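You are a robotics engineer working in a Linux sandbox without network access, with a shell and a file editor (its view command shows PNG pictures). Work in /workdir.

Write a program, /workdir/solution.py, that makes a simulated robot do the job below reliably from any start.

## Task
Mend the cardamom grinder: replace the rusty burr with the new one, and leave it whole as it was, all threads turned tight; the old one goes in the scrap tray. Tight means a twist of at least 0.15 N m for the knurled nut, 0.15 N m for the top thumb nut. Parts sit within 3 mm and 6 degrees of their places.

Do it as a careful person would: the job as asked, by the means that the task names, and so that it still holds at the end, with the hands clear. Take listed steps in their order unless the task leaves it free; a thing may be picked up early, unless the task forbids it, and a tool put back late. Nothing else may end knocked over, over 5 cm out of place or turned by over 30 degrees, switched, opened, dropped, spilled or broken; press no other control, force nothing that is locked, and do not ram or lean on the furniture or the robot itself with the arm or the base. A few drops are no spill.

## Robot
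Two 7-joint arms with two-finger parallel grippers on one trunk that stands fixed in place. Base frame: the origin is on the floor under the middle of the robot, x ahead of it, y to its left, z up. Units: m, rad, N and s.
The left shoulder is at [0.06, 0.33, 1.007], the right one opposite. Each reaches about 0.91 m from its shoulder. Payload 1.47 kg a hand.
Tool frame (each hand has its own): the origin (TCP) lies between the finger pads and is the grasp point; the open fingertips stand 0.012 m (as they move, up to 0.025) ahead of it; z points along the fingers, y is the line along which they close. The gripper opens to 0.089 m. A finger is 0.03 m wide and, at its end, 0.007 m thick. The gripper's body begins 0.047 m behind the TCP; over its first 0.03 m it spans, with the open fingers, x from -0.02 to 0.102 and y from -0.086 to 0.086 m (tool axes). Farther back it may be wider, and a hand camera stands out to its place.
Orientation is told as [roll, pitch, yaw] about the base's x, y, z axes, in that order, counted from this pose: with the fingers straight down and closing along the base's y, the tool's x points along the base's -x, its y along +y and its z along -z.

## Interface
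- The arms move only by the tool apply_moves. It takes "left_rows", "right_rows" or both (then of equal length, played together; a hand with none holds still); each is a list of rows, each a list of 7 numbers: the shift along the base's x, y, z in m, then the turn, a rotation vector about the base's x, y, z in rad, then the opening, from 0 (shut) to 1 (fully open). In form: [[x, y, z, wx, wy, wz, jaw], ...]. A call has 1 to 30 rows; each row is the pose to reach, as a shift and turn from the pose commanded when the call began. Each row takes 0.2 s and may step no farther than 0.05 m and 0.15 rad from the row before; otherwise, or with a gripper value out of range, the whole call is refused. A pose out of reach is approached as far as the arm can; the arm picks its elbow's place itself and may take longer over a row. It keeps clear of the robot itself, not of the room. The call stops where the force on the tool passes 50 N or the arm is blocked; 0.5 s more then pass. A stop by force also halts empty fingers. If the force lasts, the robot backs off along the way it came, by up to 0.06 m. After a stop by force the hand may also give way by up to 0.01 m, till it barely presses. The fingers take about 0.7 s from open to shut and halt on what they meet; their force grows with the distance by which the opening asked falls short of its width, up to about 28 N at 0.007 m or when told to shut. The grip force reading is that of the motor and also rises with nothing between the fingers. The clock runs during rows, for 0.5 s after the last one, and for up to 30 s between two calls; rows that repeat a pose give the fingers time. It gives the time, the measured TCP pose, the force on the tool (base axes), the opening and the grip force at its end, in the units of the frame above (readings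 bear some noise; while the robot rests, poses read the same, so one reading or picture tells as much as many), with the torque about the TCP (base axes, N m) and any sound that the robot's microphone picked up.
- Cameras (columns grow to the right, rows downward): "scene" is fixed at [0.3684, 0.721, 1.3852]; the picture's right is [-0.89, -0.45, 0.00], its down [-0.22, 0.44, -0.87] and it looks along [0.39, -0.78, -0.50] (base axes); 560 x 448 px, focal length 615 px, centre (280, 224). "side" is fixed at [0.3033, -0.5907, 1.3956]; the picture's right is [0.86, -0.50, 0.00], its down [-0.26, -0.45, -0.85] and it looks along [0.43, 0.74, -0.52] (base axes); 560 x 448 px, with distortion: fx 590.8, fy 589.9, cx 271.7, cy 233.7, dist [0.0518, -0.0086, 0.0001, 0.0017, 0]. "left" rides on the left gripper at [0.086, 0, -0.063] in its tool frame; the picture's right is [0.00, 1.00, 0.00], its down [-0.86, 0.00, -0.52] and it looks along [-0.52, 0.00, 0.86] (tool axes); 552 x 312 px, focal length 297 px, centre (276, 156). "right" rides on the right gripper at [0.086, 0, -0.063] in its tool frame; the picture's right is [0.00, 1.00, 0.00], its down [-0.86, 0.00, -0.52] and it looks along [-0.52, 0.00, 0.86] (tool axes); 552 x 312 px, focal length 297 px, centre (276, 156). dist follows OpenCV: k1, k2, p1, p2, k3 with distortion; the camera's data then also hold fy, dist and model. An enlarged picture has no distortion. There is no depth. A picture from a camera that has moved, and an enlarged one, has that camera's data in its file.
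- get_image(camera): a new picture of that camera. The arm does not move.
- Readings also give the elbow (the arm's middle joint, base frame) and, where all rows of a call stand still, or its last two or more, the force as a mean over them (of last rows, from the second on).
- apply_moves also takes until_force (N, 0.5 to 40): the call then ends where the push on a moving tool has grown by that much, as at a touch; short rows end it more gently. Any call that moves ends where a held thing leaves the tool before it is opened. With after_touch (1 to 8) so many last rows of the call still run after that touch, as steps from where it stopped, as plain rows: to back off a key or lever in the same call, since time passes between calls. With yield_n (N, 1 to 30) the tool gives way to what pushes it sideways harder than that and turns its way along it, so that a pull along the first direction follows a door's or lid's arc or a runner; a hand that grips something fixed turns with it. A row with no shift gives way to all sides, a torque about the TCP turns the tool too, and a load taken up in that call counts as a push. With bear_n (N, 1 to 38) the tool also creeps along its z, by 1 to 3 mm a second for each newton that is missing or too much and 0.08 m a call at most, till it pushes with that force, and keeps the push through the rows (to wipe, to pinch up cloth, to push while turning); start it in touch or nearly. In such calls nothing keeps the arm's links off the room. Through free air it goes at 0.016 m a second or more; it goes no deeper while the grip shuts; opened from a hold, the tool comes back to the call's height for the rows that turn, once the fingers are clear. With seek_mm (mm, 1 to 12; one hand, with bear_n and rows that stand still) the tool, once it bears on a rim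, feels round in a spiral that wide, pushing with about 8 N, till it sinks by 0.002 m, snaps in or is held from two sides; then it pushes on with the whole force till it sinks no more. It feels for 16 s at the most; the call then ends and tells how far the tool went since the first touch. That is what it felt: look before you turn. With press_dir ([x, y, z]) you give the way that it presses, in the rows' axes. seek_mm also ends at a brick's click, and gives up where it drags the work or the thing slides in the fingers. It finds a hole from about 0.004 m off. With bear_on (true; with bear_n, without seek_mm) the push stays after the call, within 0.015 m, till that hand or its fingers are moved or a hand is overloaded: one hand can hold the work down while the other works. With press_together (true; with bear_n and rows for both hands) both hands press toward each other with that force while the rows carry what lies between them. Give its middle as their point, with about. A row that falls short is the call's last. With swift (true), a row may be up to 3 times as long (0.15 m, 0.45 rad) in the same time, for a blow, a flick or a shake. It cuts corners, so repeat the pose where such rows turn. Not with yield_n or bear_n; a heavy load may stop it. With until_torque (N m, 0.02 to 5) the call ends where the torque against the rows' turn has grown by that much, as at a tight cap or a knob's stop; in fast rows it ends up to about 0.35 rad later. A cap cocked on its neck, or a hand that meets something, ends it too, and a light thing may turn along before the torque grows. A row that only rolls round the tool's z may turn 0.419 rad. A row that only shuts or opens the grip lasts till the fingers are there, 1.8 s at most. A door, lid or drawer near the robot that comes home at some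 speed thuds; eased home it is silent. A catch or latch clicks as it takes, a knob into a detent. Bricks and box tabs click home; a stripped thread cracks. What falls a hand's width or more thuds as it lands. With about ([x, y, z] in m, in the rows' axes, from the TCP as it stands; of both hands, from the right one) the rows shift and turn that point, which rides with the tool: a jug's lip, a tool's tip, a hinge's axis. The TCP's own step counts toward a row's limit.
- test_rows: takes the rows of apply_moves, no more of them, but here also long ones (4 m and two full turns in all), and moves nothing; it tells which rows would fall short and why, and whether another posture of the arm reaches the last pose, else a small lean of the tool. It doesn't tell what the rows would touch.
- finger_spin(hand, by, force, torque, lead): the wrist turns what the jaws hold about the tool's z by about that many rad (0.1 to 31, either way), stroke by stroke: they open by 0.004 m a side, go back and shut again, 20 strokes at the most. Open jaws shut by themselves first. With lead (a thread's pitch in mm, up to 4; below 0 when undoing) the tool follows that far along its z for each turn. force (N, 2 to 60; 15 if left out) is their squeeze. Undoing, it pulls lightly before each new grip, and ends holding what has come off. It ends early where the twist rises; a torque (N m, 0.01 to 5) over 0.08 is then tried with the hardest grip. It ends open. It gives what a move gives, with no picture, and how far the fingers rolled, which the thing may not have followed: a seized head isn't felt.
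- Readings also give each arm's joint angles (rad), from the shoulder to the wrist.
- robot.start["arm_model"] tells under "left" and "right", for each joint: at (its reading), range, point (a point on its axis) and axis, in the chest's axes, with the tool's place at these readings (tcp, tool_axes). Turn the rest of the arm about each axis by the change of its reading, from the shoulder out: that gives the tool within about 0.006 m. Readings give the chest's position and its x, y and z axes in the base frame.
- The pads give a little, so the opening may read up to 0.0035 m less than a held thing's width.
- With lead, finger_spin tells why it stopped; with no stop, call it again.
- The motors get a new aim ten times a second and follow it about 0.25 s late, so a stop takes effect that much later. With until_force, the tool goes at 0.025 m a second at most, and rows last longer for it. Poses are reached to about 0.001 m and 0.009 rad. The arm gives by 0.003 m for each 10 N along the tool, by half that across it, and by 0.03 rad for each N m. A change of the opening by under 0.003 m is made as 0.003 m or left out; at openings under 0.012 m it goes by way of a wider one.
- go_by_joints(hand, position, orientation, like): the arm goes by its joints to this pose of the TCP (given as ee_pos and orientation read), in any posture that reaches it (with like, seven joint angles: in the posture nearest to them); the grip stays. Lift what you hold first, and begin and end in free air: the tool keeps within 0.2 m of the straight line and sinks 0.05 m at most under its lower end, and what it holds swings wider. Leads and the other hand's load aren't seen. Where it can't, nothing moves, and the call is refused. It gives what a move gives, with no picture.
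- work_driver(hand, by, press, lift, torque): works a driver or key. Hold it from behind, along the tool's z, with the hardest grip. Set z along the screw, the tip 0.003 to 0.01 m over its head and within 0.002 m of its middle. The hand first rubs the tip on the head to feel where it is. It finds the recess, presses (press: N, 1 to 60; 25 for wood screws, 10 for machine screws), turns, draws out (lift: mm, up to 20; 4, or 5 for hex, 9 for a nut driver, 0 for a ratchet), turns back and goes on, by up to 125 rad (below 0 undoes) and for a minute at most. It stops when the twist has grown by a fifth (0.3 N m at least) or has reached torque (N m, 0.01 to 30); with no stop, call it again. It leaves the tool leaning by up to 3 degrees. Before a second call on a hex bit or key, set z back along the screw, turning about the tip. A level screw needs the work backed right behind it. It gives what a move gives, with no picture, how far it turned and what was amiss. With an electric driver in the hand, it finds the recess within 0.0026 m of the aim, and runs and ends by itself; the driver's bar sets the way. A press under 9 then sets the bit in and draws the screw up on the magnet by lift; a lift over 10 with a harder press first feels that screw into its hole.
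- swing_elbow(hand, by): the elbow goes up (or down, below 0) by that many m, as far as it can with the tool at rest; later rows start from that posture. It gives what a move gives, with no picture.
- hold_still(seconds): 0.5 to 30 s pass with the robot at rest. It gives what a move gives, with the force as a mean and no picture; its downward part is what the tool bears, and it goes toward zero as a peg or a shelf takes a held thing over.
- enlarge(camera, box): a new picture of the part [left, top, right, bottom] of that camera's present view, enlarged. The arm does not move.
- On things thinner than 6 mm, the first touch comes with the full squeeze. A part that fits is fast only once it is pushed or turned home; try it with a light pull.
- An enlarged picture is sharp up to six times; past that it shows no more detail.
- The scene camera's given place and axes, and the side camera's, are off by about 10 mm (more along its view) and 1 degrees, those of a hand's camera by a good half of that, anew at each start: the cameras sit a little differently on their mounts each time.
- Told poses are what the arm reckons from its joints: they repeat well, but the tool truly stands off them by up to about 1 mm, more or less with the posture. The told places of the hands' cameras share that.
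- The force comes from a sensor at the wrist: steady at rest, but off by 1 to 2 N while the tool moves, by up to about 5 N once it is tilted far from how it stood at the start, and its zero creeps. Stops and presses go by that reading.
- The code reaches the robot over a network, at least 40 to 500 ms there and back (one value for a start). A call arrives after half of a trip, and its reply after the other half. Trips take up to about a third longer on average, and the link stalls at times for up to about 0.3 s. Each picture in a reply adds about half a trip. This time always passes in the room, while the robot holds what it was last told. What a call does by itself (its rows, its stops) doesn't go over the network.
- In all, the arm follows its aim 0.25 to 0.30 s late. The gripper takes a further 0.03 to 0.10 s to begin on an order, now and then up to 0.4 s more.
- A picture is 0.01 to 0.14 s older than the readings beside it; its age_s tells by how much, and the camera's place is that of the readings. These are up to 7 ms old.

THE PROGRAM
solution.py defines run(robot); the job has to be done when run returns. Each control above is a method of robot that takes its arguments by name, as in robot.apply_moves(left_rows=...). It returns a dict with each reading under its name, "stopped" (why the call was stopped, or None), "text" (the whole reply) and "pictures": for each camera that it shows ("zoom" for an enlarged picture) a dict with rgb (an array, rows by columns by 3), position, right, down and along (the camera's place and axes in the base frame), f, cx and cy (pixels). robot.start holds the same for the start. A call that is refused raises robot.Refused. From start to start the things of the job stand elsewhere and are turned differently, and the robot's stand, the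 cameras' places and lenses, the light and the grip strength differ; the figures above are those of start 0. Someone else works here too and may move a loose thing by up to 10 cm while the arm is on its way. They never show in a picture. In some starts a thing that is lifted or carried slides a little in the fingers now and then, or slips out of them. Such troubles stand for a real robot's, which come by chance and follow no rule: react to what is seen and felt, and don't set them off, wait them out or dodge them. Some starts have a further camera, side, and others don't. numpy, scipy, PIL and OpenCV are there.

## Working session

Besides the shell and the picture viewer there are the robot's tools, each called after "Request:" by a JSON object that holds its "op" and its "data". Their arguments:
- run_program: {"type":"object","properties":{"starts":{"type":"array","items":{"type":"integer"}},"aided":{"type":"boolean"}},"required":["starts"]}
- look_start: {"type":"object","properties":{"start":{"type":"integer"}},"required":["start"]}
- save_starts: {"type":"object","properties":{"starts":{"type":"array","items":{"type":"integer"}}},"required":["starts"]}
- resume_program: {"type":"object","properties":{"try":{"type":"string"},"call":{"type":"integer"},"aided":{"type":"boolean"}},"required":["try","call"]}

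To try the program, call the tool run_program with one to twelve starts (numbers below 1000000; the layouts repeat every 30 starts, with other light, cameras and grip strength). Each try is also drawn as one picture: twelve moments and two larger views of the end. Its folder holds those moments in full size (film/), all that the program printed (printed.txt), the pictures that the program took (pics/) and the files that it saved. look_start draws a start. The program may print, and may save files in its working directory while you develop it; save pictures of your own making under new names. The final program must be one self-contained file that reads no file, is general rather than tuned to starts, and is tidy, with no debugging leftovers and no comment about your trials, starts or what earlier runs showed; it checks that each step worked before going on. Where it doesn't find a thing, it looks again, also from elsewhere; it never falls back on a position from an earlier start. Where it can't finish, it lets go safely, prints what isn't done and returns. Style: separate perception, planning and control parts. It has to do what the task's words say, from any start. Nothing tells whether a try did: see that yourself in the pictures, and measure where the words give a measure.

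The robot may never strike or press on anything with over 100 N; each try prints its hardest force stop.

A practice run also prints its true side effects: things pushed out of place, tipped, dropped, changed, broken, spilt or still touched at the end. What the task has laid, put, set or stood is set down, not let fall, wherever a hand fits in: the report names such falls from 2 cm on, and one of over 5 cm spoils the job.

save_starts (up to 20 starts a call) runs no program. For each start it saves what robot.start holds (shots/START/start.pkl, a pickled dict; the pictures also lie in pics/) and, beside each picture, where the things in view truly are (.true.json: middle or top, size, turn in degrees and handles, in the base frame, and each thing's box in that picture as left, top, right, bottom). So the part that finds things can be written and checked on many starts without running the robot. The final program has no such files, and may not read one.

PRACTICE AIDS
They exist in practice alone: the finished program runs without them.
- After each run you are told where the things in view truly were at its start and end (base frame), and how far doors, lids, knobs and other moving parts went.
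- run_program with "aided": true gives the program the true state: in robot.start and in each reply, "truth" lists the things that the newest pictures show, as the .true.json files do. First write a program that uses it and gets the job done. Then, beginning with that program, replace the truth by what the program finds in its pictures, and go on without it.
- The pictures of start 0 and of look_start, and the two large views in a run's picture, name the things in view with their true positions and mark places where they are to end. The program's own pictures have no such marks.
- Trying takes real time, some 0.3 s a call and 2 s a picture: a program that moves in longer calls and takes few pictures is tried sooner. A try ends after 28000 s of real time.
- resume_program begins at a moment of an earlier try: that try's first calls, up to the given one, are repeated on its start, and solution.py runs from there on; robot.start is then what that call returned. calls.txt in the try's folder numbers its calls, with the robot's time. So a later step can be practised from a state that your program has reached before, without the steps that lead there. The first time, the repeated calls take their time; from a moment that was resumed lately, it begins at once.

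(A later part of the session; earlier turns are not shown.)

```bash
cd /workdir && cat src/40_planning.py src/10_geometry.py
```

```text
# ======================================================================================
# Planning
# ======================================================================================

WRIST_RANGE = 2.85
HOVER = 0.070
OVER_SHAFT = SHAFT_TOP + 0.007
STRAIGHT_DOWN = 0.543
LEANS = (-0.3, 1.0)


def spare_reach(points, heading, lean):
    """How much farther the arm could stretch with the TCP at these points."""
    along = Pose(np.zeros(3), heading, lean).frame.R[:, 2]
    to_wrist = points - 0.247 * along - SHOULDER
    ahead = to_wrist @ along
    aside = np.sqrt((to_wrist ** 2).sum(-1) - ahead ** 2)
    return 0.6475 - np.hypot(ahead, aside - 0.076)


def within_reach(pose):
    """The pose, drawn towards the shoulder as far as it must be."""
    for _ in range(100):
        if spare_reach(*pose) >= 0:
            break
        pose = pose.shifted(-0.002 * level(azimuth(pose.p)))
    return pose


def wrist_angle(heading, point):
    return wrap(heading - np.arctan2(point[..., 1] - SHOULDER[1], point[..., 0] - SHOULDER[0]))


def wrist_limit(lean):
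    return WRIST_RANGE if abs(lean) < 0.25 else 1.75


def easiest(heading, point):
    """The heading, give or take full turns, that twists the wrist least."""
    return azimuth(point) + float(wrist_angle(heading, point))


def pinch(point, width, heading, lean):
    """The pose that has the fingertips round an upright line, their lowest corners at this point."""
    tool = Pose(np.zeros(3), heading, lean).frame
    pad = tool.out(np.array([-0.013 * np.clip(lean / 0.5, -1, 1), 0.0, finger_reach(width)]))
    pad[2] = -finger_reach(width) * np.cos(lean) - FINGER_HALF * abs(np.sin(lean))
    return Pose(point - pad, heading, lean)


def grasp_pose(part, foot, heading, lean):
    """The pose to grip an upright part as the shaft needs it."""
    return pinch(foot + UP * part.grip, part.width, heading, lean)


class Load(namedtuple('Load', 'part in_hand width serves', defaults=[True])):
    """A part between the jaws: its frame in the tool's, the width that they close on, and
    whether this hold serves to put it on the shaft."""

    @classmethod
    def usual(cls, part, lean):
        return cls(part, grasp_pose(part, np.zeros(3), 0.0, lean).frame.inverse(), part.width)

    @property
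    def upright_lean(self):
        return float(np.arctan2(self.in_hand.R[0, 2], -self.in_hand.R[2, 2]))

    @property
    def lean(self):
        """The lean that holds it about upright or, if the hand has none for that, on its side."""
        wanted = self.upright_lean
        if abs(wanted - np.clip(wanted, *LEANS)) > 0.6:
            wanted -= np.sign(wanted) * np.pi / 2
        return float(np.clip(wanted, *LEANS))

    @property
    def askew(self):
        """Its yaw from the tool's heading."""
        return (self.pose(np.zeros(3), 0.0).frame * self.in_hand).yaw if self.part.period else 0.0

    @property
    def points(self):
        return np.vstack([hand_points(self.width), self.in_hand.out(self.part.surface)])

    def pose(self, foot, heading):
        """The pose that has the part's foot there."""
        pose = Pose(np.zeros(3), heading, self.lean)
        return pose.shifted(foot - pose.frame.out(self.in_hand.p))

    def resting_pose(self, place, heading):
        """The pose in which the part, or else the hand, touches the ground at this place."""
        pose = self.pose(place, heading)
        return pose.shifted(UP * (place[2] - pose.frame.out(self.points)[:, 2].min()))


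def lookouts(middle):
    """Poses from which the camera looks straight down at the work, first from over its middle."""
    for x, y, height in ((-0.07, 0.0, 0.60), (0.06, 0.10, 0.42), (0.04, -0.12, 0.42),
                         (-0.10, 0.22, 0.45), (-0.10, -0.20, 0.45)):
        pose = Pose(np.zeros(3), 0.0, STRAIGHT_DOWN)
        yield within_reach(pose.shifted(middle + [x, y, height] - pose.frame.out(CAMERA_IN_TOOL.p)))


def calibration_poses(body):
    """Poses well over the grinder that see it with the hand turned every way."""
    heading = azimuth(body.p)
    upright = within_reach(Pose(body.p + UP * 0.235 - 0.02 * level(heading), heading, 0.0))
    return [Pose(body.p + UP * 0.245, heading, 0.75), upright,
            upright._replace(heading=heading + 2.1), upright._replace(heading=heading - 2.1)]


@lru_cache(maxsize=64)
def hand_points(opening):
    return surface_of(HAND + finger_solids(opening))


def underside(points):
    """The lowest of the points in each narrow upright column."""
    points = points[np.argsort(points[:, 2])]
    columns = np.floor(points[:, :2] / 0.005).astype(int) @ [1000, 1]
    return points[np.unique(columns, return_index=True)[1]]


class Terrain:
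    """A map of heights. What lies beside and behind the mat is unknown, so it counts as high."""
    CELL, CELLS = 0.002, 560

    def __init__(self, scene, things, known=0.05):
        self.corner = scene.mat.p[:2] - self.CELL * self.CELLS / 2
        self.top = scene.mat.p[2]
        self.heights = np.full((self.CELLS, self.CELLS), self.top + 0.19, np.float32)
        self.grown = {}
        corners = scene.mat.out(lattice([-1, 1], [-1, 1], [0]) * [*(scene.mat_halves + known), 0])
        self.heights[self.covered(np.vstack([corners, corners - [0.5, 0, 0]]))] = -np.inf
        self.heights[:self.cells(corners)[:, 0].min()] = -np.inf
        self.heights = np.maximum(self.heights, self.top - MAT_THICKNESS)
        self.add(scene.mat.out(lattice([-1, 1], [-1, 1], [0]) * [*scene.mat_halves, 0]))
        for thing in things:
            for solid in thing.solids:
                self.add(thing.frame.out(solid.surface))

    def cells(self, points):
        return np.clip(((points[..., :2] - self.corner) / self.CELL).astype(np.int32),
                       0, self.CELLS - 1)

    def covered(self, points):
        mask = np.zeros(self.heights.shape, np.uint8)
        cv2.fillConvexPoly(mask, cv2.convexHull(self.cells(points)[:, ::-1].copy()), 1)
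        return mask > 0

    def add(self, points):
        np.maximum(self.heights, points[:, 2].max(), out=self.heights, where=self.covered(points))

    def lift(self, cloud, places, margin):
        """How far the cloud of points must rise from each place to clear all by a level margin."""
        if margin not in self.grown:
            size = 2 * int(round(margin / self.CELL)) + 1
            disc = cv2.getStructuringElement(cv2.MORPH_ELLIPSE, (size, size))
            self.grown[margin] = cv2.dilate(self.heights, disc)
        cells = self.cells(places[..., None, :] + cloud)
        under = self.grown[margin][cells[..., 0], cells[..., 1]]
        return (under - cloud[:, 2]).max(-1) - places[..., 2]

    def room(self, points, pose):
        """The level margin that the tool's points have in this pose, or -1 if they touch."""
        cloud = underside(pose.frame.out(points) - pose.p)
        return next((margin for margin in (0.014, 0.010, 0.006, 0.004, 0.002)
                     if self.lift(cloud, pose.p, margin) <= 0), -1.0)


def plan_path(terrain, points, start, goal, margin, gap):
    """Poses from start to goal that keep the tool's points clear, and no higher than need be."""
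    stride = max(apart(start.p, goal.p), 0.08 * abs(goal.heading - start.heading),
                 0.15 * abs(goal.lean - start.lean))
    if stride < 0.004:
        return [goal]
    shares = span(0, 1, 0.008 / stride)
    poses = [start.towards(goal, s).at_height(min(start.p[2], goal.p[2])) for s in shares]
    for clearance in (gap, 0.0):
        lifts = [terrain.lift(pose.frame.out(points) - pose.p, pose.p, margin) for pose in poses]
        needed = np.array([pose.p[2] + max(0, lift + clearance) for pose, lift in zip(poses, lifts)]
                          + [start.p[2], goal.p[2]])
        where = np.array([*shares, 0, 1]) * stride
        heights = [(needed - 3 * np.abs(where - here)).max() for here in where[:-2]]
        poses = [within_reach(pose.at_height(z)) for pose, z in zip(poses, heights)]
    return poses + [goal]


def shaft_headings(scene, part, yaw):
    """Headings to hold a part on the shaft with; the jaws lie across a crank's arm or a bar."""
    if not part.period:
        return [azimuth(scene.body.p)]
    turned = [easiest(yaw + angle, scene.body.p) for angle in np.arange(0, 6, part.period)]
    return sorted(turned, key=lambda heading: abs(heading - azimuth(scene.body.p)))


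def plan_shaft_grasp(scene, part, frame):
    """The grasp of a part on the shaft with which the arm can also lift it off."""
    grasps = [grasp_pose(part, frame.p, heading, lean) for lean in part.leans
              for heading in shaft_headings(scene, part, frame.yaw)]
    rise = UP * (scene.body.p[2] + OVER_SHAFT - frame.p[2])
    return max(grasps, key=lambda grasp: min(0.002, spare_reach(*grasp.shifted(rise))))


def plan_cranking(frame, knob, angle):
    """The poses that hold a crank's knob while it is turned by an angle."""
    frames = [frame.moved(spin=UP * angle * share) for share in span(0, 1, 0.05 / abs(angle))]
    points = [frame.out(np.array([knob.x, 0, knob.low + 0.004])) for frame in frames]
    twist = (wrist_angle(frame.yaw, points[0]) + np.pi / 2) % np.pi - np.pi / 2
    headings = azimuth(points[0]) + twist + np.linspace(0, angle, len(points))
    ways = [[pinch(point, knob.width, heading, lean) for point, heading in zip(points, headings)]
            for lean in (0.0, 0.15, 0.3, 0.45)]
    return max(ways, key=lambda way: min(0.015, *(spare_reach(*pose) for pose in way)))


def ways_to_grip(part, frame, lean):
    """Poses that have a handle of a loose part between the jaws, each with that handle."""
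    axis, ground = frame.R[:, 2], frame.out(part.surface)[:, 2].min()
    for handle in part.handles:
        if abs(axis[2]) > 0.9:
            headings = frame.yaw + np.arange(-12, 12) * np.pi / 12
            heights, depth = [handle.low if axis[2] > 0 else handle.high], 0.0
        else:
            headings = part.bearing(frame) + np.array([0, np.pi])
            heights, depth = span(handle.low, handle.high + 0.012, 0.004), 0.012
        for height in heights:
            point = frame.out(np.array([handle.x, 0, height]))
            point[2] = max(point[2] - depth, ground + 1.5 * MM)
            for twist in wrist_angle(headings, point):
                heading = azimuth(point) + np.clip(twist, -WRIST_RANGE, WRIST_RANGE)
                for any_lean in {lean, -0.3, -0.15, 0.0, 0.15, 0.3, 0.45, 0.66, 0.85}:
                    if abs(heading - azimuth(point)) <= wrist_limit(any_lean):
                        yield pinch(point, handle.width, heading, any_lean), handle


def purchase(load, handle):
    """The length of the handle that the pads cover; 0 if the fingers foul the rest of the part."""
    surface = load.in_hand.out(load.part.surface)
    for opening in (handle.width + 0.004, handle.width + SLACK):
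        if any(solid.holds(surface).any() for solid in HAND + finger_solids(opening)):
            return 0.0
    x, _, z = load.in_hand.out(lattice([handle.x], [0], span(handle.low, handle.high, MM))).T
    return MM * np.count_nonzero((np.abs(x) < FINGER_HALF) & (z < finger_reach(handle.width)))


Pick = namedtuple('Pick', 'pose handle serves')


def plan_pick(scene, part, lean):
    """The best grasp of a loose part: the usual one with this lean, if that can be had.

    Its heading is the part's yaw, if that serves, so that the part goes back as it came.
    """
    frame, choices = scene.loose[part], []
    for pose, handle in ways_to_grip(part, frame, lean):
        load = Load(part, pose.frame.inverse() * frame, handle.width)
        covered = spare_reach(*pose.shifted(UP * 0.02)) > 0.002 and purchase(load, handle)
        if covered < 0.005:
            continue
        askew = abs(wrap(pose.heading - frame.yaw))
        usual = (handle is part.handles[0] and pose.lean == lean and frame.tilt < 0.2
                 and not (part.period and np.sin(askew) > 0.3))
        landing = load.resting_pose(np.zeros(3), 0.0).frame * load.in_hand
        fall = landing.out(part.surface)[:, 2].min()
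        merit = (0.012 * usual + 0.5 * min(covered, 0.008) - 0.015 * landing.tilt - fall
                 - 0.001 * abs(pose.heading - azimuth(pose.p)) - 0.002 * askew * (frame.tilt < 0.2)
                 - 0.01 * np.sin(askew) * bool(part.period) - 0.002 * abs(pose.lean - lean)
                 - 0.002 * part.handles.index(handle))
        choices.append((merit, Pick(pose, handle, usual)))
    for known in (0.05, 0.09, 0.15, 0.25):
        terrain = Terrain(scene, scene.obstacles(without=[part]), known)
        best_merit, best = -np.inf, None
        for merit, pick in sorted(choices, key=lambda choice: -choice[0]):
            if merit + 0.010 > best_merit:
                room = min(0.010, terrain.room(hand_points(pick.handle.width + SLACK), pick.pose))
                if room > 0 and merit + room > best_merit:
                    best_merit, best = merit + room, pick
        if best:
            return best
    return None


Spot = namedtuple('Spot', 'foot yaw')


def best_spot(terrain, loads, feet, costs, gap, margin, keep_clear=()):
    """Of these places the cheapest where the part has room, and the hand too in each of its holds."""
    best_cost, best = np.inf, None
    part = loads[0].part
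    low = [cloud[cloud[:, 2] < feet[0, 2] + part.height + 0.005, :2] for cloud in keep_clear]
    for yaw in np.arange(-np.pi, np.pi, np.pi / 10):
        cost, hands = costs, []
        for load in loads:
            pose = load.resting_pose(np.zeros(3), yaw - load.askew)
            twist = np.abs(wrist_angle(pose.heading, feet))
            easy = ((twist < wrist_limit(pose.lean) - 0.2)
                    & (spare_reach(feet + pose.p + UP * 0.05, pose.heading, pose.lean) > 0.006))
            cost = np.where(easy, cost + 0.02 * twist, np.inf)
            hands.append(underside(pose.frame.out(hand_points(load.width + SLACK))))
        shape = underside(Frame.upright(np.zeros(3), yaw).out(part.surface))
        fit = np.flatnonzero(cost < best_cost)
        for cloud, clearance in [(shape, gap)] + [(hand, margin) for hand in hands]:
            fit = fit[terrain.lift(cloud, feet[fit], clearance) <= 0.5 * MM]
        for index in fit[np.argsort(cost[fit])]:
            outline = (shape + feet[index])[:, None, :2]
            if all(np.linalg.norm(outline - cloud, axis=2).min(initial=1) > margin for cloud in low):
                best_cost, best = cost[index], Spot(feet[index], yaw)
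                break
    return best


def plan_parking(scene, held, leans):
    """A spot on the mat for the held part, which leaves room for the others that leans lists.

    At each spot there is room for the hand to grip the part with its lean.
    """
    feet = scene.mat.out(lattice(*(span(-h, h, 0.01) for h in scene.mat_halves), [0.0]))
    keep_clear = []
    if NEW_BURR in scene.loose:
        stripped = copy(scene)
        stripped.stack = {}
        pick = plan_pick(stripped, NEW_BURR, NEW_BURR.leans[0])
        keep_clear += [underside(pick.pose.frame.out(hand_points(NEW_BURR.opening)))] if pick else []
    for gap, margin in ((0.030, 0.014), (0.022, 0.010), (0.014, 0.008), (0.008, 0.004)):
        spots, parked, hands = {}, [], list(keep_clear)
        for part in sorted(leans, key=lambda part: -part.width - part.radius):
            gone = [other for other in leans if other.seat >= part.seat]
            terrain = Terrain(scene, scene.obstacles(without=gone) + parked)
            inner = feet[scene.on_mat(feet, gap + min(part.radius, 0.03))]
            far = np.maximum(0, np.linalg.norm((inner - SHOULDER)[:, :2], axis=1) - 0.66)
            costs = np.linalg.norm(inner - scene.body.p, axis=1) + 0.5 * far
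            loads = [held] * (part is held.part) + [Load.usual(part, leans[part])]
            spot = spots[part] = best_spot(terrain, loads, inner, costs, gap, margin, hands)
            if spot is None:
                break
            parked += part.at(Frame.upright(*spot))
            grasp = grasp_pose(part, *spot, leans[part])
            hands.append(underside(grasp.frame.out(hand_points(part.opening))))
        else:
            return spots[held.part]
    return None


def plan_scrapping(scene, held):
    """A spot for the held part in the tray."""
    across = span(-0.024, 0.024, 0.006)
    feet = scene.tray.out(lattice(across, across, [TRAY_FLOOR]))
    costs = 3 * np.linalg.norm(feet - scene.tray.p, axis=1)
    terrain = Terrain(scene, scene.obstacles())
    spots = (best_spot(terrain, [held], feet, costs, 0.008, margin) for margin in (0.010, 0.004))
    return next((spot for spot in spots if spot), None)


"""Mend the cardamom grinder: take it apart, scrap the rusty burr, build it up round the new one.

The left arm does the work and its hand camera does the seeing. The file has five parts:
geometry and the models of the things, perception, planning, control, and the job itself.
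Units are m, rad, N and s, except in the tables of shapes, which are in mm.
"""
from collections import namedtuple
from copy import copy
from functools import lru_cache

import cv2
import numpy as np
from scipy.optimize import least_squares
from scipy.spatial.transform import Rotation

# ======================================================================================
# Geometry
# ======================================================================================

MM = 0.001
UP = np.array([0.0, 0.0, 1.0])


def wrap(angle):
    return (angle + np.pi) % (2 * np.pi) - np.pi


def level(angle):
    """The level unit vector with this heading."""
    return np.array([np.cos(angle), np.sin(angle), 0.0])


def turn(vector):
    """The rotation matrix of a rotation vector."""
    return Rotation.from_rotvec(vector).as_matrix()


def span(low, high, step):
    """Evenly spaced values from low to high, at most a step apart."""
    return np.linspace(low, high, int(np.ceil((high - low) / step - 1e-9)) + 1)


def lattice(x, y, z):
    return np.stack(np.meshgrid(x, y, z, indexing='ij'), -1).reshape(-1, 3)


def apart(a, b):
    """The level distance between two points."""
    return float(np.hypot(a[0] - b[0], a[1] - b[1]))


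class Frame:
    """A place and orientation. Frames chain with *, the outer one first."""

    def __init__(self, p=(0.0, 0.0, 0.0), R=np.eye(3)):
        self.p, self.R = np.array(p, float), np.array(R, float)

    @classmethod
    def upright(cls, p, yaw=0.0):
        return cls(p, turn(UP * yaw))

    def __mul__(self, inner):
        return Frame(self.out(inner.p), self.R @ inner.R)

    def inverse(self):
        return Frame(-self.p @ self.R, self.R.T)

    def out(self, points):
        return points @ self.R.T + self.p

    def into(self, points):
        return (points - self.p) @ self.R

    def moved(self, shift=(0.0, 0.0, 0.0), spin=(0.0, 0.0, 0.0)):
        """This frame shifted, and turned about its own origin, both in outer axes."""
        return Frame(self.p + shift, turn(spin) @ self.R)

    @property
    def yaw(self):
        return float(np.arctan2(self.R[1, 0], self.R[0, 0]))

    @property
    def tilt(self):
        return float(np.arccos(np.clip(self.R[2, 2], -1, 1)))


class Pose(namedtuple('Pose', 'p heading lean')):
    """A pose of the tool whose jaws close along a level line.

    The camera stands out towards the heading; with a lean the fingers point that way too.
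    """

    @property
    def frame(self):
        ahead = level(self.heading)
        x = np.cos(self.lean) * ahead + np.sin(self.lean) * UP
        z = np.sin(self.lean) * ahead - np.cos(self.lean) * UP
        return Frame(self.p, np.column_stack([x, np.cross(z, x), z]))

    def shifted(self, shift):
        return self._replace(p=self.p + shift)

    def at_height(self, z):
        return self.shifted(UP * (z - self.p[2]))

    def towards(self, other, share):
        return Pose(*(a + (b - a) * share for a, b in zip(self, other)))
```

```bash
cd /workdir && cat src/20_models.py
```

```text
# ======================================================================================
# Models of the things
# ======================================================================================

class Lathe:
    """A solid of revolution about an upright axis.

    Its profile is a closed line of (radius, height) corners. The corners listed as rims show
    as circles; the sides that begin at the corners listed as flanks show in outline.
    """
    CELL = 0.25 * MM

    def __init__(self, profile, rims=(), flanks=(), at=(0, 0)):
        self.profile = np.array(profile, float) * MM
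        self.rims, self.flanks = rims, flanks
        self.at = np.array([*at, 0.0]) * MM
        self.centred = not self.at.any()
        radius, top = self.profile.max(0)
        self.low = self.at + [-radius, -radius, self.profile[:, 1].min()]
        self.high = self.at + [radius, radius, top]
        section = np.zeros((int(top / self.CELL) + 3, int(1.5 * radius / self.CELL) + 3), np.uint8)
        cv2.fillPoly(section, [np.round(self.profile / self.CELL).astype(np.int32)], 1)
        self.section = cv2.erode(section, np.ones((5, 5), np.uint8))
        line = [a + (b - a) * share for a, b in zip(self.profile, np.roll(self.profile, -1, 0))
                for share in span(0, 1, 0.008 / np.linalg.norm(b - a))[:-1]]
        self.surface = np.vstack([self.at + circle(r, int(8 + 600 * r), z) for r, z in line])

    def holds(self, points):
        """Which points within the solid's bounds lie in it."""
        r = np.hypot(points[..., 0] - self.at[0], points[..., 1] - self.at[1])
        row, column = (points[..., 2] / self.CELL).astype(int), (r / self.CELL).astype(int)
        return self.section[row, column] > 0

    def edges(self, eye, every=False):
        """Points on the edges that show, or on every edge, and the edges' directions."""
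        radii, heights = self.profile.T
        rims = np.flatnonzero(radii) if every else list(self.rims)
        flanks = np.flatnonzero(np.diff(heights) > 0) if every else self.flanks
        for r, z in self.profile[rims]:
            out = circle(1.0, int(12 + 1800 * r))
            yield self.at + r * out + z * UP, np.cross(UP, out)
        x, y, height = eye - self.at
        for i in flanks:
            (r0, z0), (r1, z1) = self.profile[i:i + 2]
            cosine = (r0 + (r1 - r0) / (z1 - z0) * (height - z0)) / max(np.hypot(x, y), 1e-6)
            for side in (-1, 1) if abs(cosine) < 1 else ():
                out = level(np.arctan2(y, x) + side * np.arccos(cosine))
                yield straight_edge(self.at + r0 * out + z0 * UP, self.at + r1 * out + z1 * UP)


class Block:
    """A box. The sides of its top that run along the named axes show as edges."""
    centred = False

    def __init__(self, x, y, z, shows=''):
        self.low, self.high = np.array([x, y, z], float).T * MM
        self.shows = shows
        points = lattice(*(span(a, b, 0.01) for a, b in zip(self.low, self.high)))
        self.surface = points[~self.holds(points)]

    def holds(self, points):
        return np.all((points > self.low + 0.4 * MM) & (points < self.high - 0.4 * MM), -1)

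    def edges(self, eye, every=False):
        (x0, y0, z0), (x1, y1, z1) = self.low, self.high
        for z in (z0, z1) if every else (z1,):
            sides = {'x': [((x0, y, z), (x1, y, z)) for y in (y0, y1)],
                     'y': [((x, y0, z), (x, y1, z)) for x in (x0, x1)]}
            for axis in self.shows:
                for a, b in sides[axis]:
                    yield straight_edge(np.array(a), np.array(b))


def circle(radius, count, z=0.0):
    angles = np.linspace(0, 2 * np.pi, count, endpoint=False)
    return np.column_stack([radius * np.cos(angles), radius * np.sin(angles), np.full(count, z)])


def straight_edge(a, b):
    length = np.linalg.norm(b - a)
    count = int(3 + 300 * length)
    shares = (np.arange(count)[:, None] + 0.5) / count
    return a + (b - a) * shares, np.tile((b - a) / length, (count, 1))


def surface_of(solids):
    return np.vstack([solid.surface for solid in solids])


Thing = namedtuple('Thing', 'solids frame')
Handle = namedtuple('Handle', 'x low high width')


class Part:
    """A part of the grinder. Its frame lies at its foot, on the axis of its bore.

    seat: the height of its foot when fitted.  leans: the tool's leans that serve at the shaft.
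    handles: the cylinders on it that the jaws can close on; the first one serves at the shaft.
    face: a circle (radius, height) on its top that shows its colour, which is warm or grey.
    tumbles: the turns (rotation vectors in degrees) in which it may lie after a fall.
    period: the turn after which it looks the same, 0 if it is round.
    pitch: its thread's, 0 if it has none.
    """

    def __init__(self, name, solids, seat, handles, face, warm,
                 leans=(0.0,), tumbles=(), period=0.0, pitch=0.0):
        self.name, self.solids, self.warm, self.leans = name, solids, warm, leans
        self.seat, self.pitch, self.period = seat * MM, pitch * MM, period
        self.handles = [Handle(*handle) for handle in np.array(handles) * MM]
        self.grip, self.width = self.handles[0].low, self.handles[0].width
        self.opening, self.middle = self.width + SLACK, UP * self.handles[0].high / 2
        self.face = circle(face[0] * MM, 8, face[1] * MM)
        self.surface = surface_of(solids)
        self.height = self.surface[:, 2].max()
        self.radius = np.hypot(*self.surface[:, :2].T).max()
        self.tumbles = [self.lying(turn(spin)) for spin in np.radians(tumbles)]

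    def at(self, frame):
        return [Thing(self.solids, frame)]

    def lying(self, R):
        """Its frame when it lies, turned thus, on the ground over the origin."""
        return Frame((*-(R @ self.middle)[:2], -(self.surface @ R[2]).min()), R)

    def bearing(self, frame):
        """The heading that the jaws have to suit; any serves for a round part that stands."""
        if abs(frame.R[2, 2]) < 0.9:
            return float(np.arctan2(frame.R[1, 2], frame.R[0, 2]))
        return frame.yaw if self.period else 0.0


BODY = [
    Block((-68, 68), (-68, 68), (0, 12)),
    Block((-59.7, 59.7), (-59.7, 59.7), (12, 67.2), shows='xy'),
    *(Lathe([(0, 68), (3.5, 68), (3.5, 69.1), (0, 69.1)], rims=[2], at=(x, y))
      for x in (-47.8, 47.8) for y in (-47.8, 47.8)),
    Lathe([(24.8, 68), (30.8, 68), (30.8, 76.6), (24.8, 76.6)], rims=[2, 3]),
    Lathe([(0, 68), (4.1, 68), (4, 142), (2.75, 143), (3.1, 164), (2, 166), (0, 166)],
          rims=[5], flanks=[1, 3])]
PLATE_HALF, PLATE_TOP, SHAFT_TOP = 0.060, 0.068, 0.166
THREAD_TURNS = 6
TIGHT, FIRM = 0.15, 0.54
SLACK = 0.013

BURR = [Lathe([(4.3, 0), (14, 0), (8.6, 21), (9, 31.6), (4.3, 31.6)], rims=[3, 4], flanks=[2])]
RUSTY_BURR, NEW_BURR = (
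    Part(name, BURR, seat=68, handles=[(0, 20.3, 31.6, 18), (0, 0, 9, 27.5)], face=(6.6, 31.6),
         warm=warm, leans=(0.66,), tumbles=[(99, 0, 0), (180, 0, 0)])
    for name, warm in (('rusty burr', True), ('new burr', False)))
RING = Part(
    'grinding ring',
    [Lathe([(16, 0), (22.7, 0), (22.5, 21), (21.9, 22), (16.2, 22)], rims=[1, 3, 4], flanks=[1])],
    seat=68, handles=[(0, 10.8, 22, 45.5)], face=(19, 22), warm=False, leans=(0.66,),
    tumbles=[(90, 0, 0)])
HOPPER = Part(
    'hopper',
    [Lathe([(24, 0), (27, 0), (27, 12), (42.9, 39), (42.9, 50), (39.8, 50), (39.8, 41), (24, 14)],
           rims=[4, 5]),
     Lathe([(4.5, 38), (9.9, 38), (10, 57.8), (4.5, 57.8)], rims=[2, 3], flanks=[1]),
     Block((-37, 37), (-1.9, 1.9), (38, 45.7), shows='x')],
    seat=76, handles=[(0, 40, 57.8, 20), (0, 47, 57.8, 20)], face=(41.3, 50), warm=True,
    leans=(0.0, 0.15, 0.3), period=np.pi)
KNURLED_NUT = Part(
    'knurled nut',
    [Lathe([(4.3, 0), (17.1, 0), (17, 9.8), (4.3, 9.8)], rims=[1, 2, 3], flanks=[1])],
    seat=134, handles=[(0, 1.5, 9.8, 33)], face=(11, 9.8), warm=False, tumbles=[(90, 0, 0)],
    pitch=1.25)
CRANK = Part(
    'crank',
    [Lathe([(3.25, 0), (11, 0), (11, 11.8), (3.25, 11.8)], rims=[2, 3]),
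     Block((10, 69), (-5.6, 5.6), (0, 3.3), shows='x'),
     Lathe([(0, 3), (4, 3), (4, 8), (8.8, 13), (8.8, 27), (6, 30), (0, 30)],
           flanks=[3], at=(63, 0))],
    seat=144, handles=[(0, 1.8, 11.8, 22), (0, 4.5, 11.8, 22), (63, 11, 27, 17.6)],
    face=(7, 11.8), warm=False, tumbles=[(90, 1.6, -1.6), (-90, 1.6, 1.6)], period=2 * np.pi)
THUMB_NUT = Part(
    'thumb nut',
    [Lathe([(0, 0), (12.1, 0), (12, 15), (5, 21), (0, 21)], rims=[1, 2, 3], flanks=[1])],
    seat=156, handles=[(0, 1.8, 15, 24)], face=(4, 21), warm=True,
    tumbles=[(90, 0, 0), (180, 0, 0)], pitch=1.0)
ABOVE_BURR = [RING, HOPPER, KNURLED_NUT, CRANK, THUMB_NUT]
DRAG = {CRANK: (0.08, 0.06)}  # how far a part turns along as its nut runs down and is tightened

TRAY = [Block((-55, 55), (-45, 45), (0, 4)),
        *(Block((-55, 55), y, (0, 22)) for y in ((-45, -41), (41, 45))),
        *(Block(x, (-45, 45), (0, 22)) for x in ((-55, -51), (51, 55)))]
TRAY_INSIDE, TRAY_FLOOR = np.array([0.051, 0.041]), 0.004
MAT_THICKNESS = 0.012
SOMETHING = [Lathe([(0, 0), (45, 0), (45, 45), (0, 45)])]

HAND = [Block((-20, 20), (-65, 65), (-77, -46)),
        Block((-38, 38), (-58, 58), (-150, -77)),
        Block((-64, -38), (-25, 25), (-120, -73)),
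        Block((66, 106), (-25, 25), (-85, -45)),
        Block((38, 75), (-12, 12), (-125, -73)),
        Block((-45, 45), (-45, 45), (-280, -150)),
        Block((-110, -45), (-80, 80), (-280, -215))]
CAMERA_IN_TOOL = Frame((0.0862, 0.0, -0.0631),
                       [[0.0, -0.856, -0.517], [1.0, 0.0, 0.0], [0.0, -0.517, 0.856]])
SHOULDER = np.array([0.06, 0.33, 1.007])
FULL_OPENING = 0.089
FINGER_HALF = 0.015


def azimuth(point):
    """The heading from the shoulder to the point; the wrist is mid-range at this heading."""
    return float(np.arctan2(point[1] - SHOULDER[1], point[0] - SHOULDER[0]))


def finger_reach(opening):
    """How far the fingertips stand ahead of the TCP; they swing on an arc."""
    return np.sqrt(0.055 ** 2 - (0.0355 - (FULL_OPENING - opening) / 2) ** 2) - 0.030


@lru_cache(maxsize=64)
def finger_solids(opening):
    """The two fingers in the tool frame."""
    tip, pad = finger_reach(opening) / MM, opening / 2 / MM
    steps = [(15, 8, (tip - 20, tip)), (15, 22, (tip - 45, tip - 20)),
             (18, max(40, 60 - pad), (-50, tip - 45))]
    return [Block((-half, half), sorted((side * pad, side * (pad + thick))), z)
            for half, thick, z in steps for side in (-1, 1)]


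def within(frame, half_sizes, points):
    """Which points lie over the rectangle round this frame."""
    return np.all(np.abs(frame.into(points)[..., :2]) < half_sizes, -1)


class Scene:
    """What is known of where the things are.

    stack holds frames within the body's, loose holds frames within the base's. At a surprise the
    ground looked wrong; a decoy looked like a part from afar, but not from close by.
    """

    def __init__(self):
        self.mat = self.mat_halves = self.tray = self.body = None
        self.stack = {part: Frame(UP * part.seat) for part in (RUSTY_BURR, *ABOVE_BURR)}
        self.loose = {}
        self.surprises = []
        self.decoys = []

    def place_of(self, part):
        return self.body * self.stack[part] if part in self.stack else self.loose[part]

    def forget(self, part):
        self.stack.pop(part, None)
        self.loose.pop(part, None)

    def grinder(self, body, without=()):
        """The body, put at this frame, and the parts on its shaft."""
        return [Thing(BODY, body)] + [Thing(part.solids, body * frame)
                                      for part, frame in self.stack.items() if part not in without]

    def strewn(self, without=()):
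        """The things that are not on the grinder's shaft."""
        tray = [Thing(TRAY, self.tray)] if self.tray else []
        return tray + [Thing(part.solids, frame)
                       for part, frame in self.loose.items() if part not in without]

    def obstacles(self, without=()):
        """The things, and room for something unknown wherever the ground looked wrong."""
        return self.things(without) + [Thing(SOMETHING, Frame(place)) for place in self.surprises]

    def things(self, without=()):
        return self.grinder(self.body, without) + self.strewn(without)

    def on_mat(self, points, margin=0.0):
        return within(self.mat, self.mat_halves - margin, points)

    def in_tray(self, points, margin=0.0):
        return within(self.tray, TRAY_INSIDE - margin, points)

    def grounded(self, points):
        """These points, put on whatever level surface lies there."""
        height = np.where(self.on_mat(points), 0.0, -MAT_THICKNESS)
        if self.tray:
            height[self.in_tray(points)] = TRAY_FLOOR
        if self.body:
            height[within(self.body, PLATE_HALF, points)] = PLATE_TOP
        return np.column_stack([points[:, :2], self.mat.p[2] + height])
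```

```bash
cd /workdir && cat src/30_edges.py src/32_finding.py
```

```text
# ======================================================================================
# Perception
# ======================================================================================

class View:
    """A picture of the hand camera; mount is the camera's true frame within its told one.

    in_the_way lists the things that ride with the camera: the fingers and what they hold.
    """

    def __init__(self, picture, mount, gains=1.0):
        axes = np.column_stack([picture['right'], picture['down'], picture['along']])
        self.told = Frame(picture['position'], axes)
        self.camera = self.told * mount
        self.f, self.centre = picture['f'], np.array([picture['cx'], picture['cy']]) - 0.5
        self.rgb = cv2.GaussianBlur(np.float32(picture['rgb'] * gains), (0, 0), 0.8)
        self.size = np.array(self.rgb.shape[1::-1])
        self.gx = cv2.Sobel(self.rgb, -1, 1, 0) / 8
        self.gy = cv2.Sobel(self.rgb, -1, 0, 1) / 8
        xx, yy = (self.gx ** 2).sum(2), (self.gy ** 2).sum(2)
        self.grain = 0.2 + float(np.sqrt(np.percentile(xx + yy, 35)))
        doubled = np.dstack([xx - yy, 2 * (self.gx * self.gy).sum(2)])
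        doubled /= (xx + yy + (3 * self.grain) ** 2)[..., None]
        self.edge_field = cv2.GaussianBlur(doubled, (0, 0), 1.0)
        self.tool = self.told * CAMERA_IN_TOOL.inverse()
        self.in_the_way = []
        self.changed = np.ones(self.rgb.shape[:2], np.float32)

    def compare(self, earlier, z):
        """Mark what has changed since an earlier overview from the same place.

        Each quarter of an overview has an exposure of its own.
        """
        corners = np.float32(lattice([0, 1], [0, 1], [0])[:, :2] * self.size)
        then = np.float32(earlier.project(self.on_plane(corners, z)))
        before = cv2.warpPerspective(earlier.rgb, cv2.getPerspectiveTransform(then, corners),
                                     tuple(self.size), borderMode=cv2.BORDER_REPLICATE)
        now, before, near = np.log(self.rgb + 15), np.log(before + 15), np.ones((5, 5))
        exposures = np.median((now - before).reshape(2, -1, 2, self.size[0] // 2, 3), (1, 3))
        now -= cv2.resize(exposures, tuple(self.size), interpolation=cv2.INTER_NEAREST)
        excess = np.maximum(now - cv2.dilate(before, near), cv2.erode(before, near) - now).max(2)
        changed = cv2.morphologyEx(np.float32(excess > 0.12), cv2.MORPH_OPEN, near)
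        self.changed = cv2.dilate(changed, near)

    def erase(self, point, radius):
        """Blot out what shows round a point, so that whatever shows there later counts as new."""
        centre = tuple(int(pixel) for pixel in self.project(point))
        cv2.circle(self.rgb, centre, int(radius / self.pixel_size(point)), (0, 0, 0), -1)

    def project(self, points):
        local = self.camera.into(points)
        return self.centre + self.f * local[..., :2] / np.maximum(local[..., 2:], 1e-3)

    def on_plane(self, pixels, z):
        """Where the rays through these pixels meet the level plane at height z."""
        flat = (np.asarray(pixels, float) - self.centre) / self.f
        rays = np.concatenate([flat, np.ones_like(flat[..., :1])], -1) @ self.camera.R.T
        return self.camera.p + rays * ((z - self.camera.p[2]) / rays[..., 2:])

    def shows(self, pixels):
        return np.all((pixels > 2) & (pixels < self.size - 3), -1)

    def pixel_size(self, point):
        """The length that one pixel covers at this point."""
        return self.camera.into(point)[2] / self.f

    def normals(self, points, tangents):
        """The directions across these edges in the picture."""
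        along = self.project(points + 1e-4 * tangents) - self.project(points)
        along /= np.linalg.norm(along, axis=1, keepdims=True) + 1e-12
        return np.column_stack([along[:, 1], -along[:, 0]])


def sample(image, pixels):
    """The image's values at a two-dimensional array of pixels; zero outside it."""
    return cv2.remap(image, pixels.astype(np.float32), None, cv2.INTER_LINEAR)


def hidden(points, eye, things):
    """Which points have one of the things between them and the eye."""
    covered = np.zeros(len(points), bool)
    for thing in things:
        start = thing.frame.into(points)
        ray = thing.frame.into(eye) - start + 1e-9
        for solid in thing.solids:
            a, b = (solid.low - start) / ray, (solid.high - start) / ray
            enter = np.maximum(np.minimum(a, b).max(1), 0.008)
            leave = np.minimum(np.maximum(a, b).min(1), 1.0)
            crossing = np.flatnonzero((leave > enter) & ~covered)
            shares = np.linspace(enter[crossing], leave[crossing], 40).T[..., None]
            covered[crossing] = solid.holds(
                start[crossing, None] + shares * ray[crossing, None]).any(1)
    return covered


def visible_edges(view, things, others=()):
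    """Points and directions of the things' edges that neither they nor the others hide.

    A part that has tumbled is known by its outline alone.
    """
    eye, tumbled = view.camera.p, things[0].frame.tilt > 0.8
    edges = [(thing.frame.out(points), tangents @ thing.frame.R.T)
             for thing in things for solid in thing.solids
             for points, tangents in solid.edges(thing.frame.into(eye), every=tumbled)]
    points, tangents = (np.vstack(column) for column in zip(*edges))
    seen = ~hidden(points, eye, [*things, *others, *view.in_the_way])
    if tumbled:
        rays = points - eye
        aside = np.cross(rays / np.linalg.norm(rays, axis=1, keepdims=True), tangents)
        left, right = (hidden(points + 0.3 * rays + shift * aside, eye, things)
                       for shift in (-2 * MM, 2 * MM))
        seen &= (left != right) & (np.linalg.norm(aside, axis=1) > 0.6)
    return points[seen], tangents[seen]


def edge_scores(view, points, tangents, shifts):
    """How well the picture bears out the edges at each shift, from -1 to 1."""
    if len(points) == 0:
        return np.zeros(len(shifts))
    nx, ny = view.normals(points, tangents).T
    wanted = np.column_stack([nx * nx - ny * ny, 2 * nx * ny]).astype(np.float32)
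    scores = [(sample(view.edge_field, view.project(some[:, None] + points)) * wanted).sum((1, 2))
              for some in np.array_split(shifts, 1 + len(shifts) // 2000)]
    return np.concatenate(scores) / len(points)


def nearest_edges(view, points, tangents, reach):
    """For each edge point the way across it, how many pixels that way the picture has an edge
    that runs alike, and whether it has one within reach."""
    normals = view.normals(points, tangents)
    steps = np.arange(-np.ceil(reach) - 1, np.ceil(reach) + 1.1, 0.5)
    pixels = view.project(points)[:, None] + steps[:, None] * normals[:, None]
    gx, gy = sample(view.gx, pixels), sample(view.gy, pixels)
    nx, ny = normals.T[..., None, None]
    across = np.linalg.norm(gx * nx + gy * ny, axis=2)
    along = np.linalg.norm(gy * nx - gx * ny, axis=2)
    before, here, after = across[:, :-2], across[:, 1:-1], across[:, 2:]
    peak = (here >= before) & (here > after) & (here > 2 * view.grain) & (here > 1.8 * along[:, 1:-1])
    merit = peak * np.sqrt(here) * np.exp(-(steps[1:-1] / reach) ** 2)
    rows, best = np.arange(len(points)), merit.argmax(1)
    before, here, after = before[rows, best], here[rows, best], after[rows, best]
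    offsets = steps[best + 1] + 0.25 * (after - before) / np.maximum(2 * here - before - after, 1e-6)
    return normals, offsets, peak[rows, best] & (np.abs(offsets) < reach)


Fit = namedtuple('Fit', 'frame support count')


def refine(view, build, frame, spread, others=()):
    """Fit the things that build(frame) gives to the picture's edges.

    spread tells how far the frame may be off, along and about the base's axes. The fit's
    support is the share of the edges in sight that the picture bears out, count their number.
    """
    stiffness = np.diag(1 / np.maximum(spread, 1e-6) ** 2)
    change = np.zeros(6)
    fitted = frame
    for reaches in ((5.0, 4.0, 3.0), (2.5, 2.0, 2.0)):
        points, tangents = visible_edges(view, build(fitted), others)
        inside = view.shows(view.project(points))
        own_points, own_tangents = fitted.into(points[inside]), tangents[inside] @ fitted.R
        if inside.sum() < 8:
            return Fit(frame, 0.0, 0)
        for reach in reaches:
            points = fitted.out(own_points)
            normals, offsets, found = nearest_edges(view, points, own_tangents @ fitted.R.T, reach)
            local = view.camera.into(points)
            pull = np.column_stack([normals, -(normals * local[:, :2]).sum(1) / local[:, 2]])
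            pull = pull * view.f / local[:, 2:] @ view.camera.R.T
            slope = np.hstack([pull, np.cross(points - fitted.p, pull)])
            step = np.zeros(6)
            for scale in (0.6 * reach, 0.4 * reach, 0.3 * reach):
                weighted = slope.T * (0.5 * found / (1 + ((offsets - slope @ step) / scale) ** 2))
                step = np.linalg.solve(weighted @ slope + stiffness,
                                       weighted @ offsets - stiffness @ change)
            change += step
            fitted = frame.moved(change[:3], change[3:])
    agree = found & (np.abs(offsets - slope @ step) < 1.3)
    return Fit(fitted, float(agree.mean()), len(agree))


def borne_out(fit, support=0.55, count=20):
    return fit is not None and fit.count >= count and fit.support >= support


def evidence(fit):
    return (fit.support - 0.5) * np.sqrt(fit.count) if fit and fit.count else -np.inf


MAT_COLOUR = np.array([74.0, 95.0, 121.0])


def white_balance(rgb):
    """The gains that give the mat, the large bluish thing in a picture, its own colour."""
    bluish = rgb[rgb[..., 2] > np.maximum(1.05 * rgb[..., :2].max(-1), 30)]
    return MAT_COLOUR / np.median(bluish, 0) if bluish.size > 0.08 * rgb.size else None


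def warmth(rgb):
    """Red against blue: above zero for brass and rust, about zero for steel, below for the mat."""
    return (rgb[..., 0] - rgb[..., 2]) / (rgb[..., 0] + rgb[..., 2] + 10)


def is_blue(rgb):
    return (warmth(rgb) < -0.12) & (rgb[..., 2] > 1.08 * rgb[..., 1])


def is_red(rgb):
    red, green, blue = np.moveaxis(rgb, -1, 0)
    return (red > 1.4 * np.maximum(green, blue) + 8) & (green < 1.2 * blue + 0.1 * red)


def colour_suits(view, part, faces):
    """For each row of points on the part, whether enough of them have its colour."""
    pixels = view.project(faces)
    rgb = sample(view.rgb, pixels)
    tint = warmth(rgb)
    right = tint > 0.16 if part.warm else np.abs(tint) < 0.16
    green = rgb[..., 1] > 1.15 * np.maximum(rgb[..., 0], rgb[..., 2]) + 5
    return (right & ~green & view.shows(pixels)).mean(-1) >= 0.35


def patch(view, colour, z):
    """The rectangle round the largest patch of a colour: its frame and half sizes, long first."""
    mask = cv2.morphologyEx(colour(view.rgb).astype(np.uint8), cv2.MORPH_OPEN, np.ones((5, 5)))
    outlines = cv2.findContours(mask, cv2.RETR_EXTERNAL, cv2.CHAIN_APPROX_SIMPLE)[0]
    if not outlines:
        return None, np.zeros(2)
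    outline = view.on_plane(max(outlines, key=cv2.contourArea)[:, 0], z)
    centre, sizes, degrees = cv2.minAreaRect(outline[:, :2].astype(np.float32))
    yaw = np.radians(degrees + 90 * (sizes[1] > sizes[0]))
    return Frame.upright((*centre, z), yaw), np.sort(sizes)[::-1] / 2


def find_mat(view, z):
    frame, halves = patch(view, is_blue, z)
    return (frame, halves) if halves.min() > 0.1 else None


def find_tray(view, z):
    rim = TRAY[1].high[2]
    frame, halves = patch(view, is_red, z + rim)
    return frame.moved(-UP * rim) if np.abs(halves - TRAY[0].high[:2]).max() < 0.008 else None


def best_yaw(view, things, frame, limit=np.pi):
    """The frame, turned about the upright to where the things' off-axis edges fit best."""
    edges = [(thing.frame.out(points) - frame.p, tangents @ thing.frame.R.T)
             for thing in things for solid in thing.solids if not solid.centred
             for points, tangents in solid.edges(thing.frame.into(view.camera.p))]
    if not edges:
        return frame
    arms, tangents = (np.vstack(column) for column in zip(*edges))

    def score(angle):
        back = turn(UP * angle).T
        return edge_scores(view, arms @ back + frame.p, tangents @ back, np.zeros((1, 3)))[0]

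    return frame.moved(spin=UP * max(span(-limit, limit, 0.02), key=score))


def track(view, build, frame, radius, spread, others=(), rises=(0.0,), yaw_limit=0.0):
    """Find things within a radius of where they are expected, at one of the given rises."""
    points, tangents = visible_edges(view, build(frame), others)
    few = slice(None, None, 1 + len(points) // 200)
    across = span(-radius, radius, 2 * view.pixel_size(frame.p + UP * 0.02))
    shifts = lattice(across, across, rises)
    frame = frame.moved(shifts[edge_scores(view, points[few], tangents[few], shifts).argmax()])
    if yaw_limit:
        frame = best_yaw(view, build(frame), frame, yaw_limit)
    return refine(view, build, frame, spread, others)


STANDING = np.array([0.002, 0.002, 0.0004, 0.002, 0.002, 0.03])
LYING = np.array([0.002, 0.002, 0.0006, 0.02, 0.02, 0.12])
LOOSELY = np.array([0.002, 0.002, 0.002, 0.04, 0.04, 0.03])
HELD = np.array([0.0002, 0.0002, 0.002, 0.01, 0.01, 0.03])


def sweep(view, build, rests, places, count):
    """The most promising frames: one of the rests (frames at the origin) at one of the places."""
    cells = np.unique(np.floor(places[:, :2] / 0.16), axis=0, return_inverse=True)[1].ravel()
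    best, choice = np.full(len(places), -1.0), np.zeros(len(places), int)
    for cell in np.unique(cells):
        members = np.flatnonzero(cells == cell)
        middle = places[members].mean(0)
        for index, rest in enumerate(rests):
            points, tangents = visible_edges(view, build(rest.moved(middle)))
            few = slice(None, None, 1 + len(points) // 120)
            scores = edge_scores(view, points[few], tangents[few], places[members] - middle)
            choice[members[scores > best[members]]] = index
            best[members] = np.maximum(best[members], scores)
    for _ in range(min(count, len(places))):
        top = best.argmax()
        yield rests[choice[top]].moved(places[top])
        best[np.linalg.norm(places - places[top], axis=1) < 0.008] = -1


def places_in_view(view, scene, centre, radius):
    """A fine grid of places on the level surfaces round a centre, as far as the view shows."""
    across = span(-radius, radius, 2 * view.pixel_size(centre))
    places = scene.grounded(centre + lattice(across, across, [0.0]))
    return places[scene.on_mat(places, -0.15) & view.shows(view.project(places))]


def find_grinder(view, scene):
    """Search the whole mat for the grinder."""
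    places = places_in_view(view, scene, scene.mat.p, scene.mat_halves[0])
    places = places[scene.on_mat(places, 0.02)] * [1, 1, 0] + UP * scene.mat.p[2]
    fits = []
    for frame in sweep(view, scene.grinder, [Frame()], places, 5):
        frame = best_yaw(view, scene.grinder(frame), frame)
        fits.append(track(view, scene.grinder, frame, 0.006, STANDING * [1, 1, 20, 1, 1, 1],
                          rises=span(-0.04, 0.04, 0.01), yaw_limit=0.1))
    return max(fits, key=lambda fit: fit.support, default=None)


def track_grinder(view, scene, radius=0.008):
    start = Frame.upright((*scene.body.p[:2], scene.mat.p[2]), scene.body.yaw)
    return track(view, scene.grinder, start, radius, STANDING, scene.strewn())


def track_on_shaft(view, scene, part, lowest, highest, yaw, yaw_limit):
    """Fit a part on the shaft, its foot between these heights over the grinder's."""
    frame = Frame.upright(scene.body.p + UP * lowest, yaw)
    play = 0.002 if part is RING else 0.0002
    return track(view, part.at, frame, 0.75 * play, np.array([play, play, *LOOSELY[2:]]),
                 scene.things(without=[part]), span(0, highest - lowest, 0.0005), yaw_limit)


def in_colour(view, part, fit):
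    """The fit, without its support if what shows of the part's face hasn't its colour."""
    face = fit.frame.out(part.face)
    face = face[view.shows(view.project(face)) & ~hidden(face, view.camera.p, view.in_the_way)]
    suits = len(face) < 3 or colour_suits(view, part, face[None])[0]
    return fit if suits else fit._replace(support=0.0)


def track_loose(view, scene, part, radius):
    """Fit a part near the place where it was last known to lie."""
    frame = scene.loose[part]
    return in_colour(view, part, track(view, part.at, frame, radius, LYING, scene.things([part]),
                                       yaw_limit=0.3 * (frame.tilt < 0.3)))


def track_held(view, load):
    """Fit a held part, which may have slid and tipped between the pads. They hide its flanks."""
    fingers = [Thing(finger_solids(load.width - 0.004), view.tool)]
    rises = span(-0.012, 0.002, MM / 2)
    fits = [track(view, load.part.at, view.tool * load.in_hand, 0.0, HELD, fingers, rises)]
    pads = Frame(UP * (finger_reach(load.width) - 0.005))
    for tip in () if borne_out(fits[0], 0.7) else (0.0, 0.15, -0.15, 0.3, -0.3, 0.5, -0.5):
        frame = view.tool * pads.moved(spin=(0, tip, 0)) * pads.inverse() * load.in_hand
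        fits.append(track(view, load.part.at, frame, 0.005, LOOSELY, fingers, rises[::2]))
    return max(fits, key=evidence)


def free_places(view, scene, part, centre, radius):
    """The places round a centre where the view might show a loose part."""
    places = places_in_view(view, scene, centre, radius)
    middles = places + UP * min(part.height, part.width) / 2
    columns, rows = np.clip(view.project(middles), 0, view.size - 1).astype(int).T
    fresh = view.changed[rows, columns] > 0
    taken = [frame.out(other.middle) for other, frame in scene.loose.items() if other is not part]
    for place in taken + scene.decoys:
        fresh &= np.linalg.norm((places - place)[:, :2], axis=1) > 0.012
    return places[fresh]


def find_loose(view, scene, part, centre, radius):
    """Search round a centre for a part that stands there, or else for one that has tumbled."""
    others = scene.things(without=[part])
    places = free_places(view, scene, part, centre, radius)
    fits = []
    for lie in (Frame(), *part.tumbles):
        if len(places) == 0 or any(borne_out(fit, 0.9, 50) for fit in fits):
            break
        standing = lie.tilt == 0
        face = part.face if standing else circle(0.003, 4, lie.out(part.middle)[2])
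        batches = np.array_split(places, 1 + len(places) // 20000)
        some = places[np.concatenate([colour_suits(view, part, batch[:, None] + face)
                                      for batch in batches])]
        some = some[~hidden(some + face.mean(0), view.camera.p, [*others, *view.in_the_way])]
        yaws = [azimuth(centre)]
        if abs(lie.R[2, 2]) < 0.9:
            yaws = span(-np.pi, np.pi, min(0.22, 0.005 / part.radius))[1:]
        rests = [Frame.upright(np.zeros(3), yaw) * lie for yaw in yaws]
        for frame in sweep(view, part.at, rests, some, 8):
            if standing:
                frame = best_yaw(view, part.at(frame), frame)
            fits.append(refine(view, part.at, frame, STANDING if standing else LYING, others))
    return max(fits, key=evidence, default=None)


def ground_flaws(view, colour, points, things):
    """How many of those points of the ground that are in plain sight haven't this colour."""
    pixels = view.project(points)
    near = [hidden(points + shift, view.camera.p, [*things, *view.in_the_way])
            for shift in circle(0.006, 6)]
    seen = view.shows(pixels) & ~np.any(near, 0)
    return np.count_nonzero(~colour(sample(view.rgb, pixels[None])[0][seen]))


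def calibrate(sightings, build):
    """The camera's mount and the grinder's frame, from views of it and its fit in each."""
    matches = []
    for view, frame in sightings:
        points, tangents = visible_edges(view, build(frame))
        normals, offsets, found = nearest_edges(view, points, tangents, 2.0)
        pixels = view.project(points) + offsets[:, None] * normals
        matches.append((view, frame.into(points[found]), pixels[found], normals[found]))
    first = Frame.upright(sightings[0][1].p, sightings[0][1].yaw)

    def unpack(values):
        return Frame(values[:3], turn(values[3:6])), first.moved(values[6:9], UP * values[9])

    def misses(values):
        mount, body = unpack(values)
        across = []
        for view, points, pixels, normals in matches:
            view.camera = view.told * mount
            across.append(((view.project(body.out(points)) - pixels) * normals).sum(1))
        return np.concatenate(across)

    rough = least_squares(misses, np.zeros(10), x_scale=MM)
    fine = least_squares(misses, rough.x, x_scale=MM, loss='soft_l1', f_scale=0.7)
    return (*unpack(fine.x), float(np.median(np.abs(fine.fun))))


class Camera:
    """The left hand's camera."""
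    OVERVIEW = [[(left, top, left + 207, top + 117) for left in (69, 276)] for top in (0, 117)]

    def __init__(self, robot):
        self.robot = robot
        self.mount, self.gains = Frame(), None
        self.whole = View(robot.start['pictures']['left'], self.mount)

    def enlarged(self, box):
        return self.robot.enlarge(camera='left', box=[int(v) for v in box])['pictures']['zoom']

    def close_up(self, tool, point, radius):
        """A view that shows at least this radius round the point, if the camera can."""
        lens = self.whole
        lens.camera = tool * CAMERA_IN_TOOL * self.mount
        half_height = np.clip(radius / lens.pixel_size(point), 30, lens.size[1] / 2)
        half = np.floor(lens.size * half_height / lens.size[1])
        middle = np.clip(np.round(lens.project(point)), half, lens.size - half)
        return View(self.enlarged([*(middle - half), *(middle + half)]), self.mount, self.gains)

    def overview(self):
        """A sharp view of what lies beyond the fingers, put together from four enlargements."""
        tiles = [[self.enlarged(box) for box in row] for row in self.OVERVIEW]
        rgb = np.vstack([np.hstack([tile['rgb'] for tile in row]) for row in tiles])
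        if self.gains is None:
            self.gains = white_balance(rgb)
        return View({**tiles[0][0], 'rgb': rgb}, self.mount, 1.0 if self.gains is None else self.gains)
```

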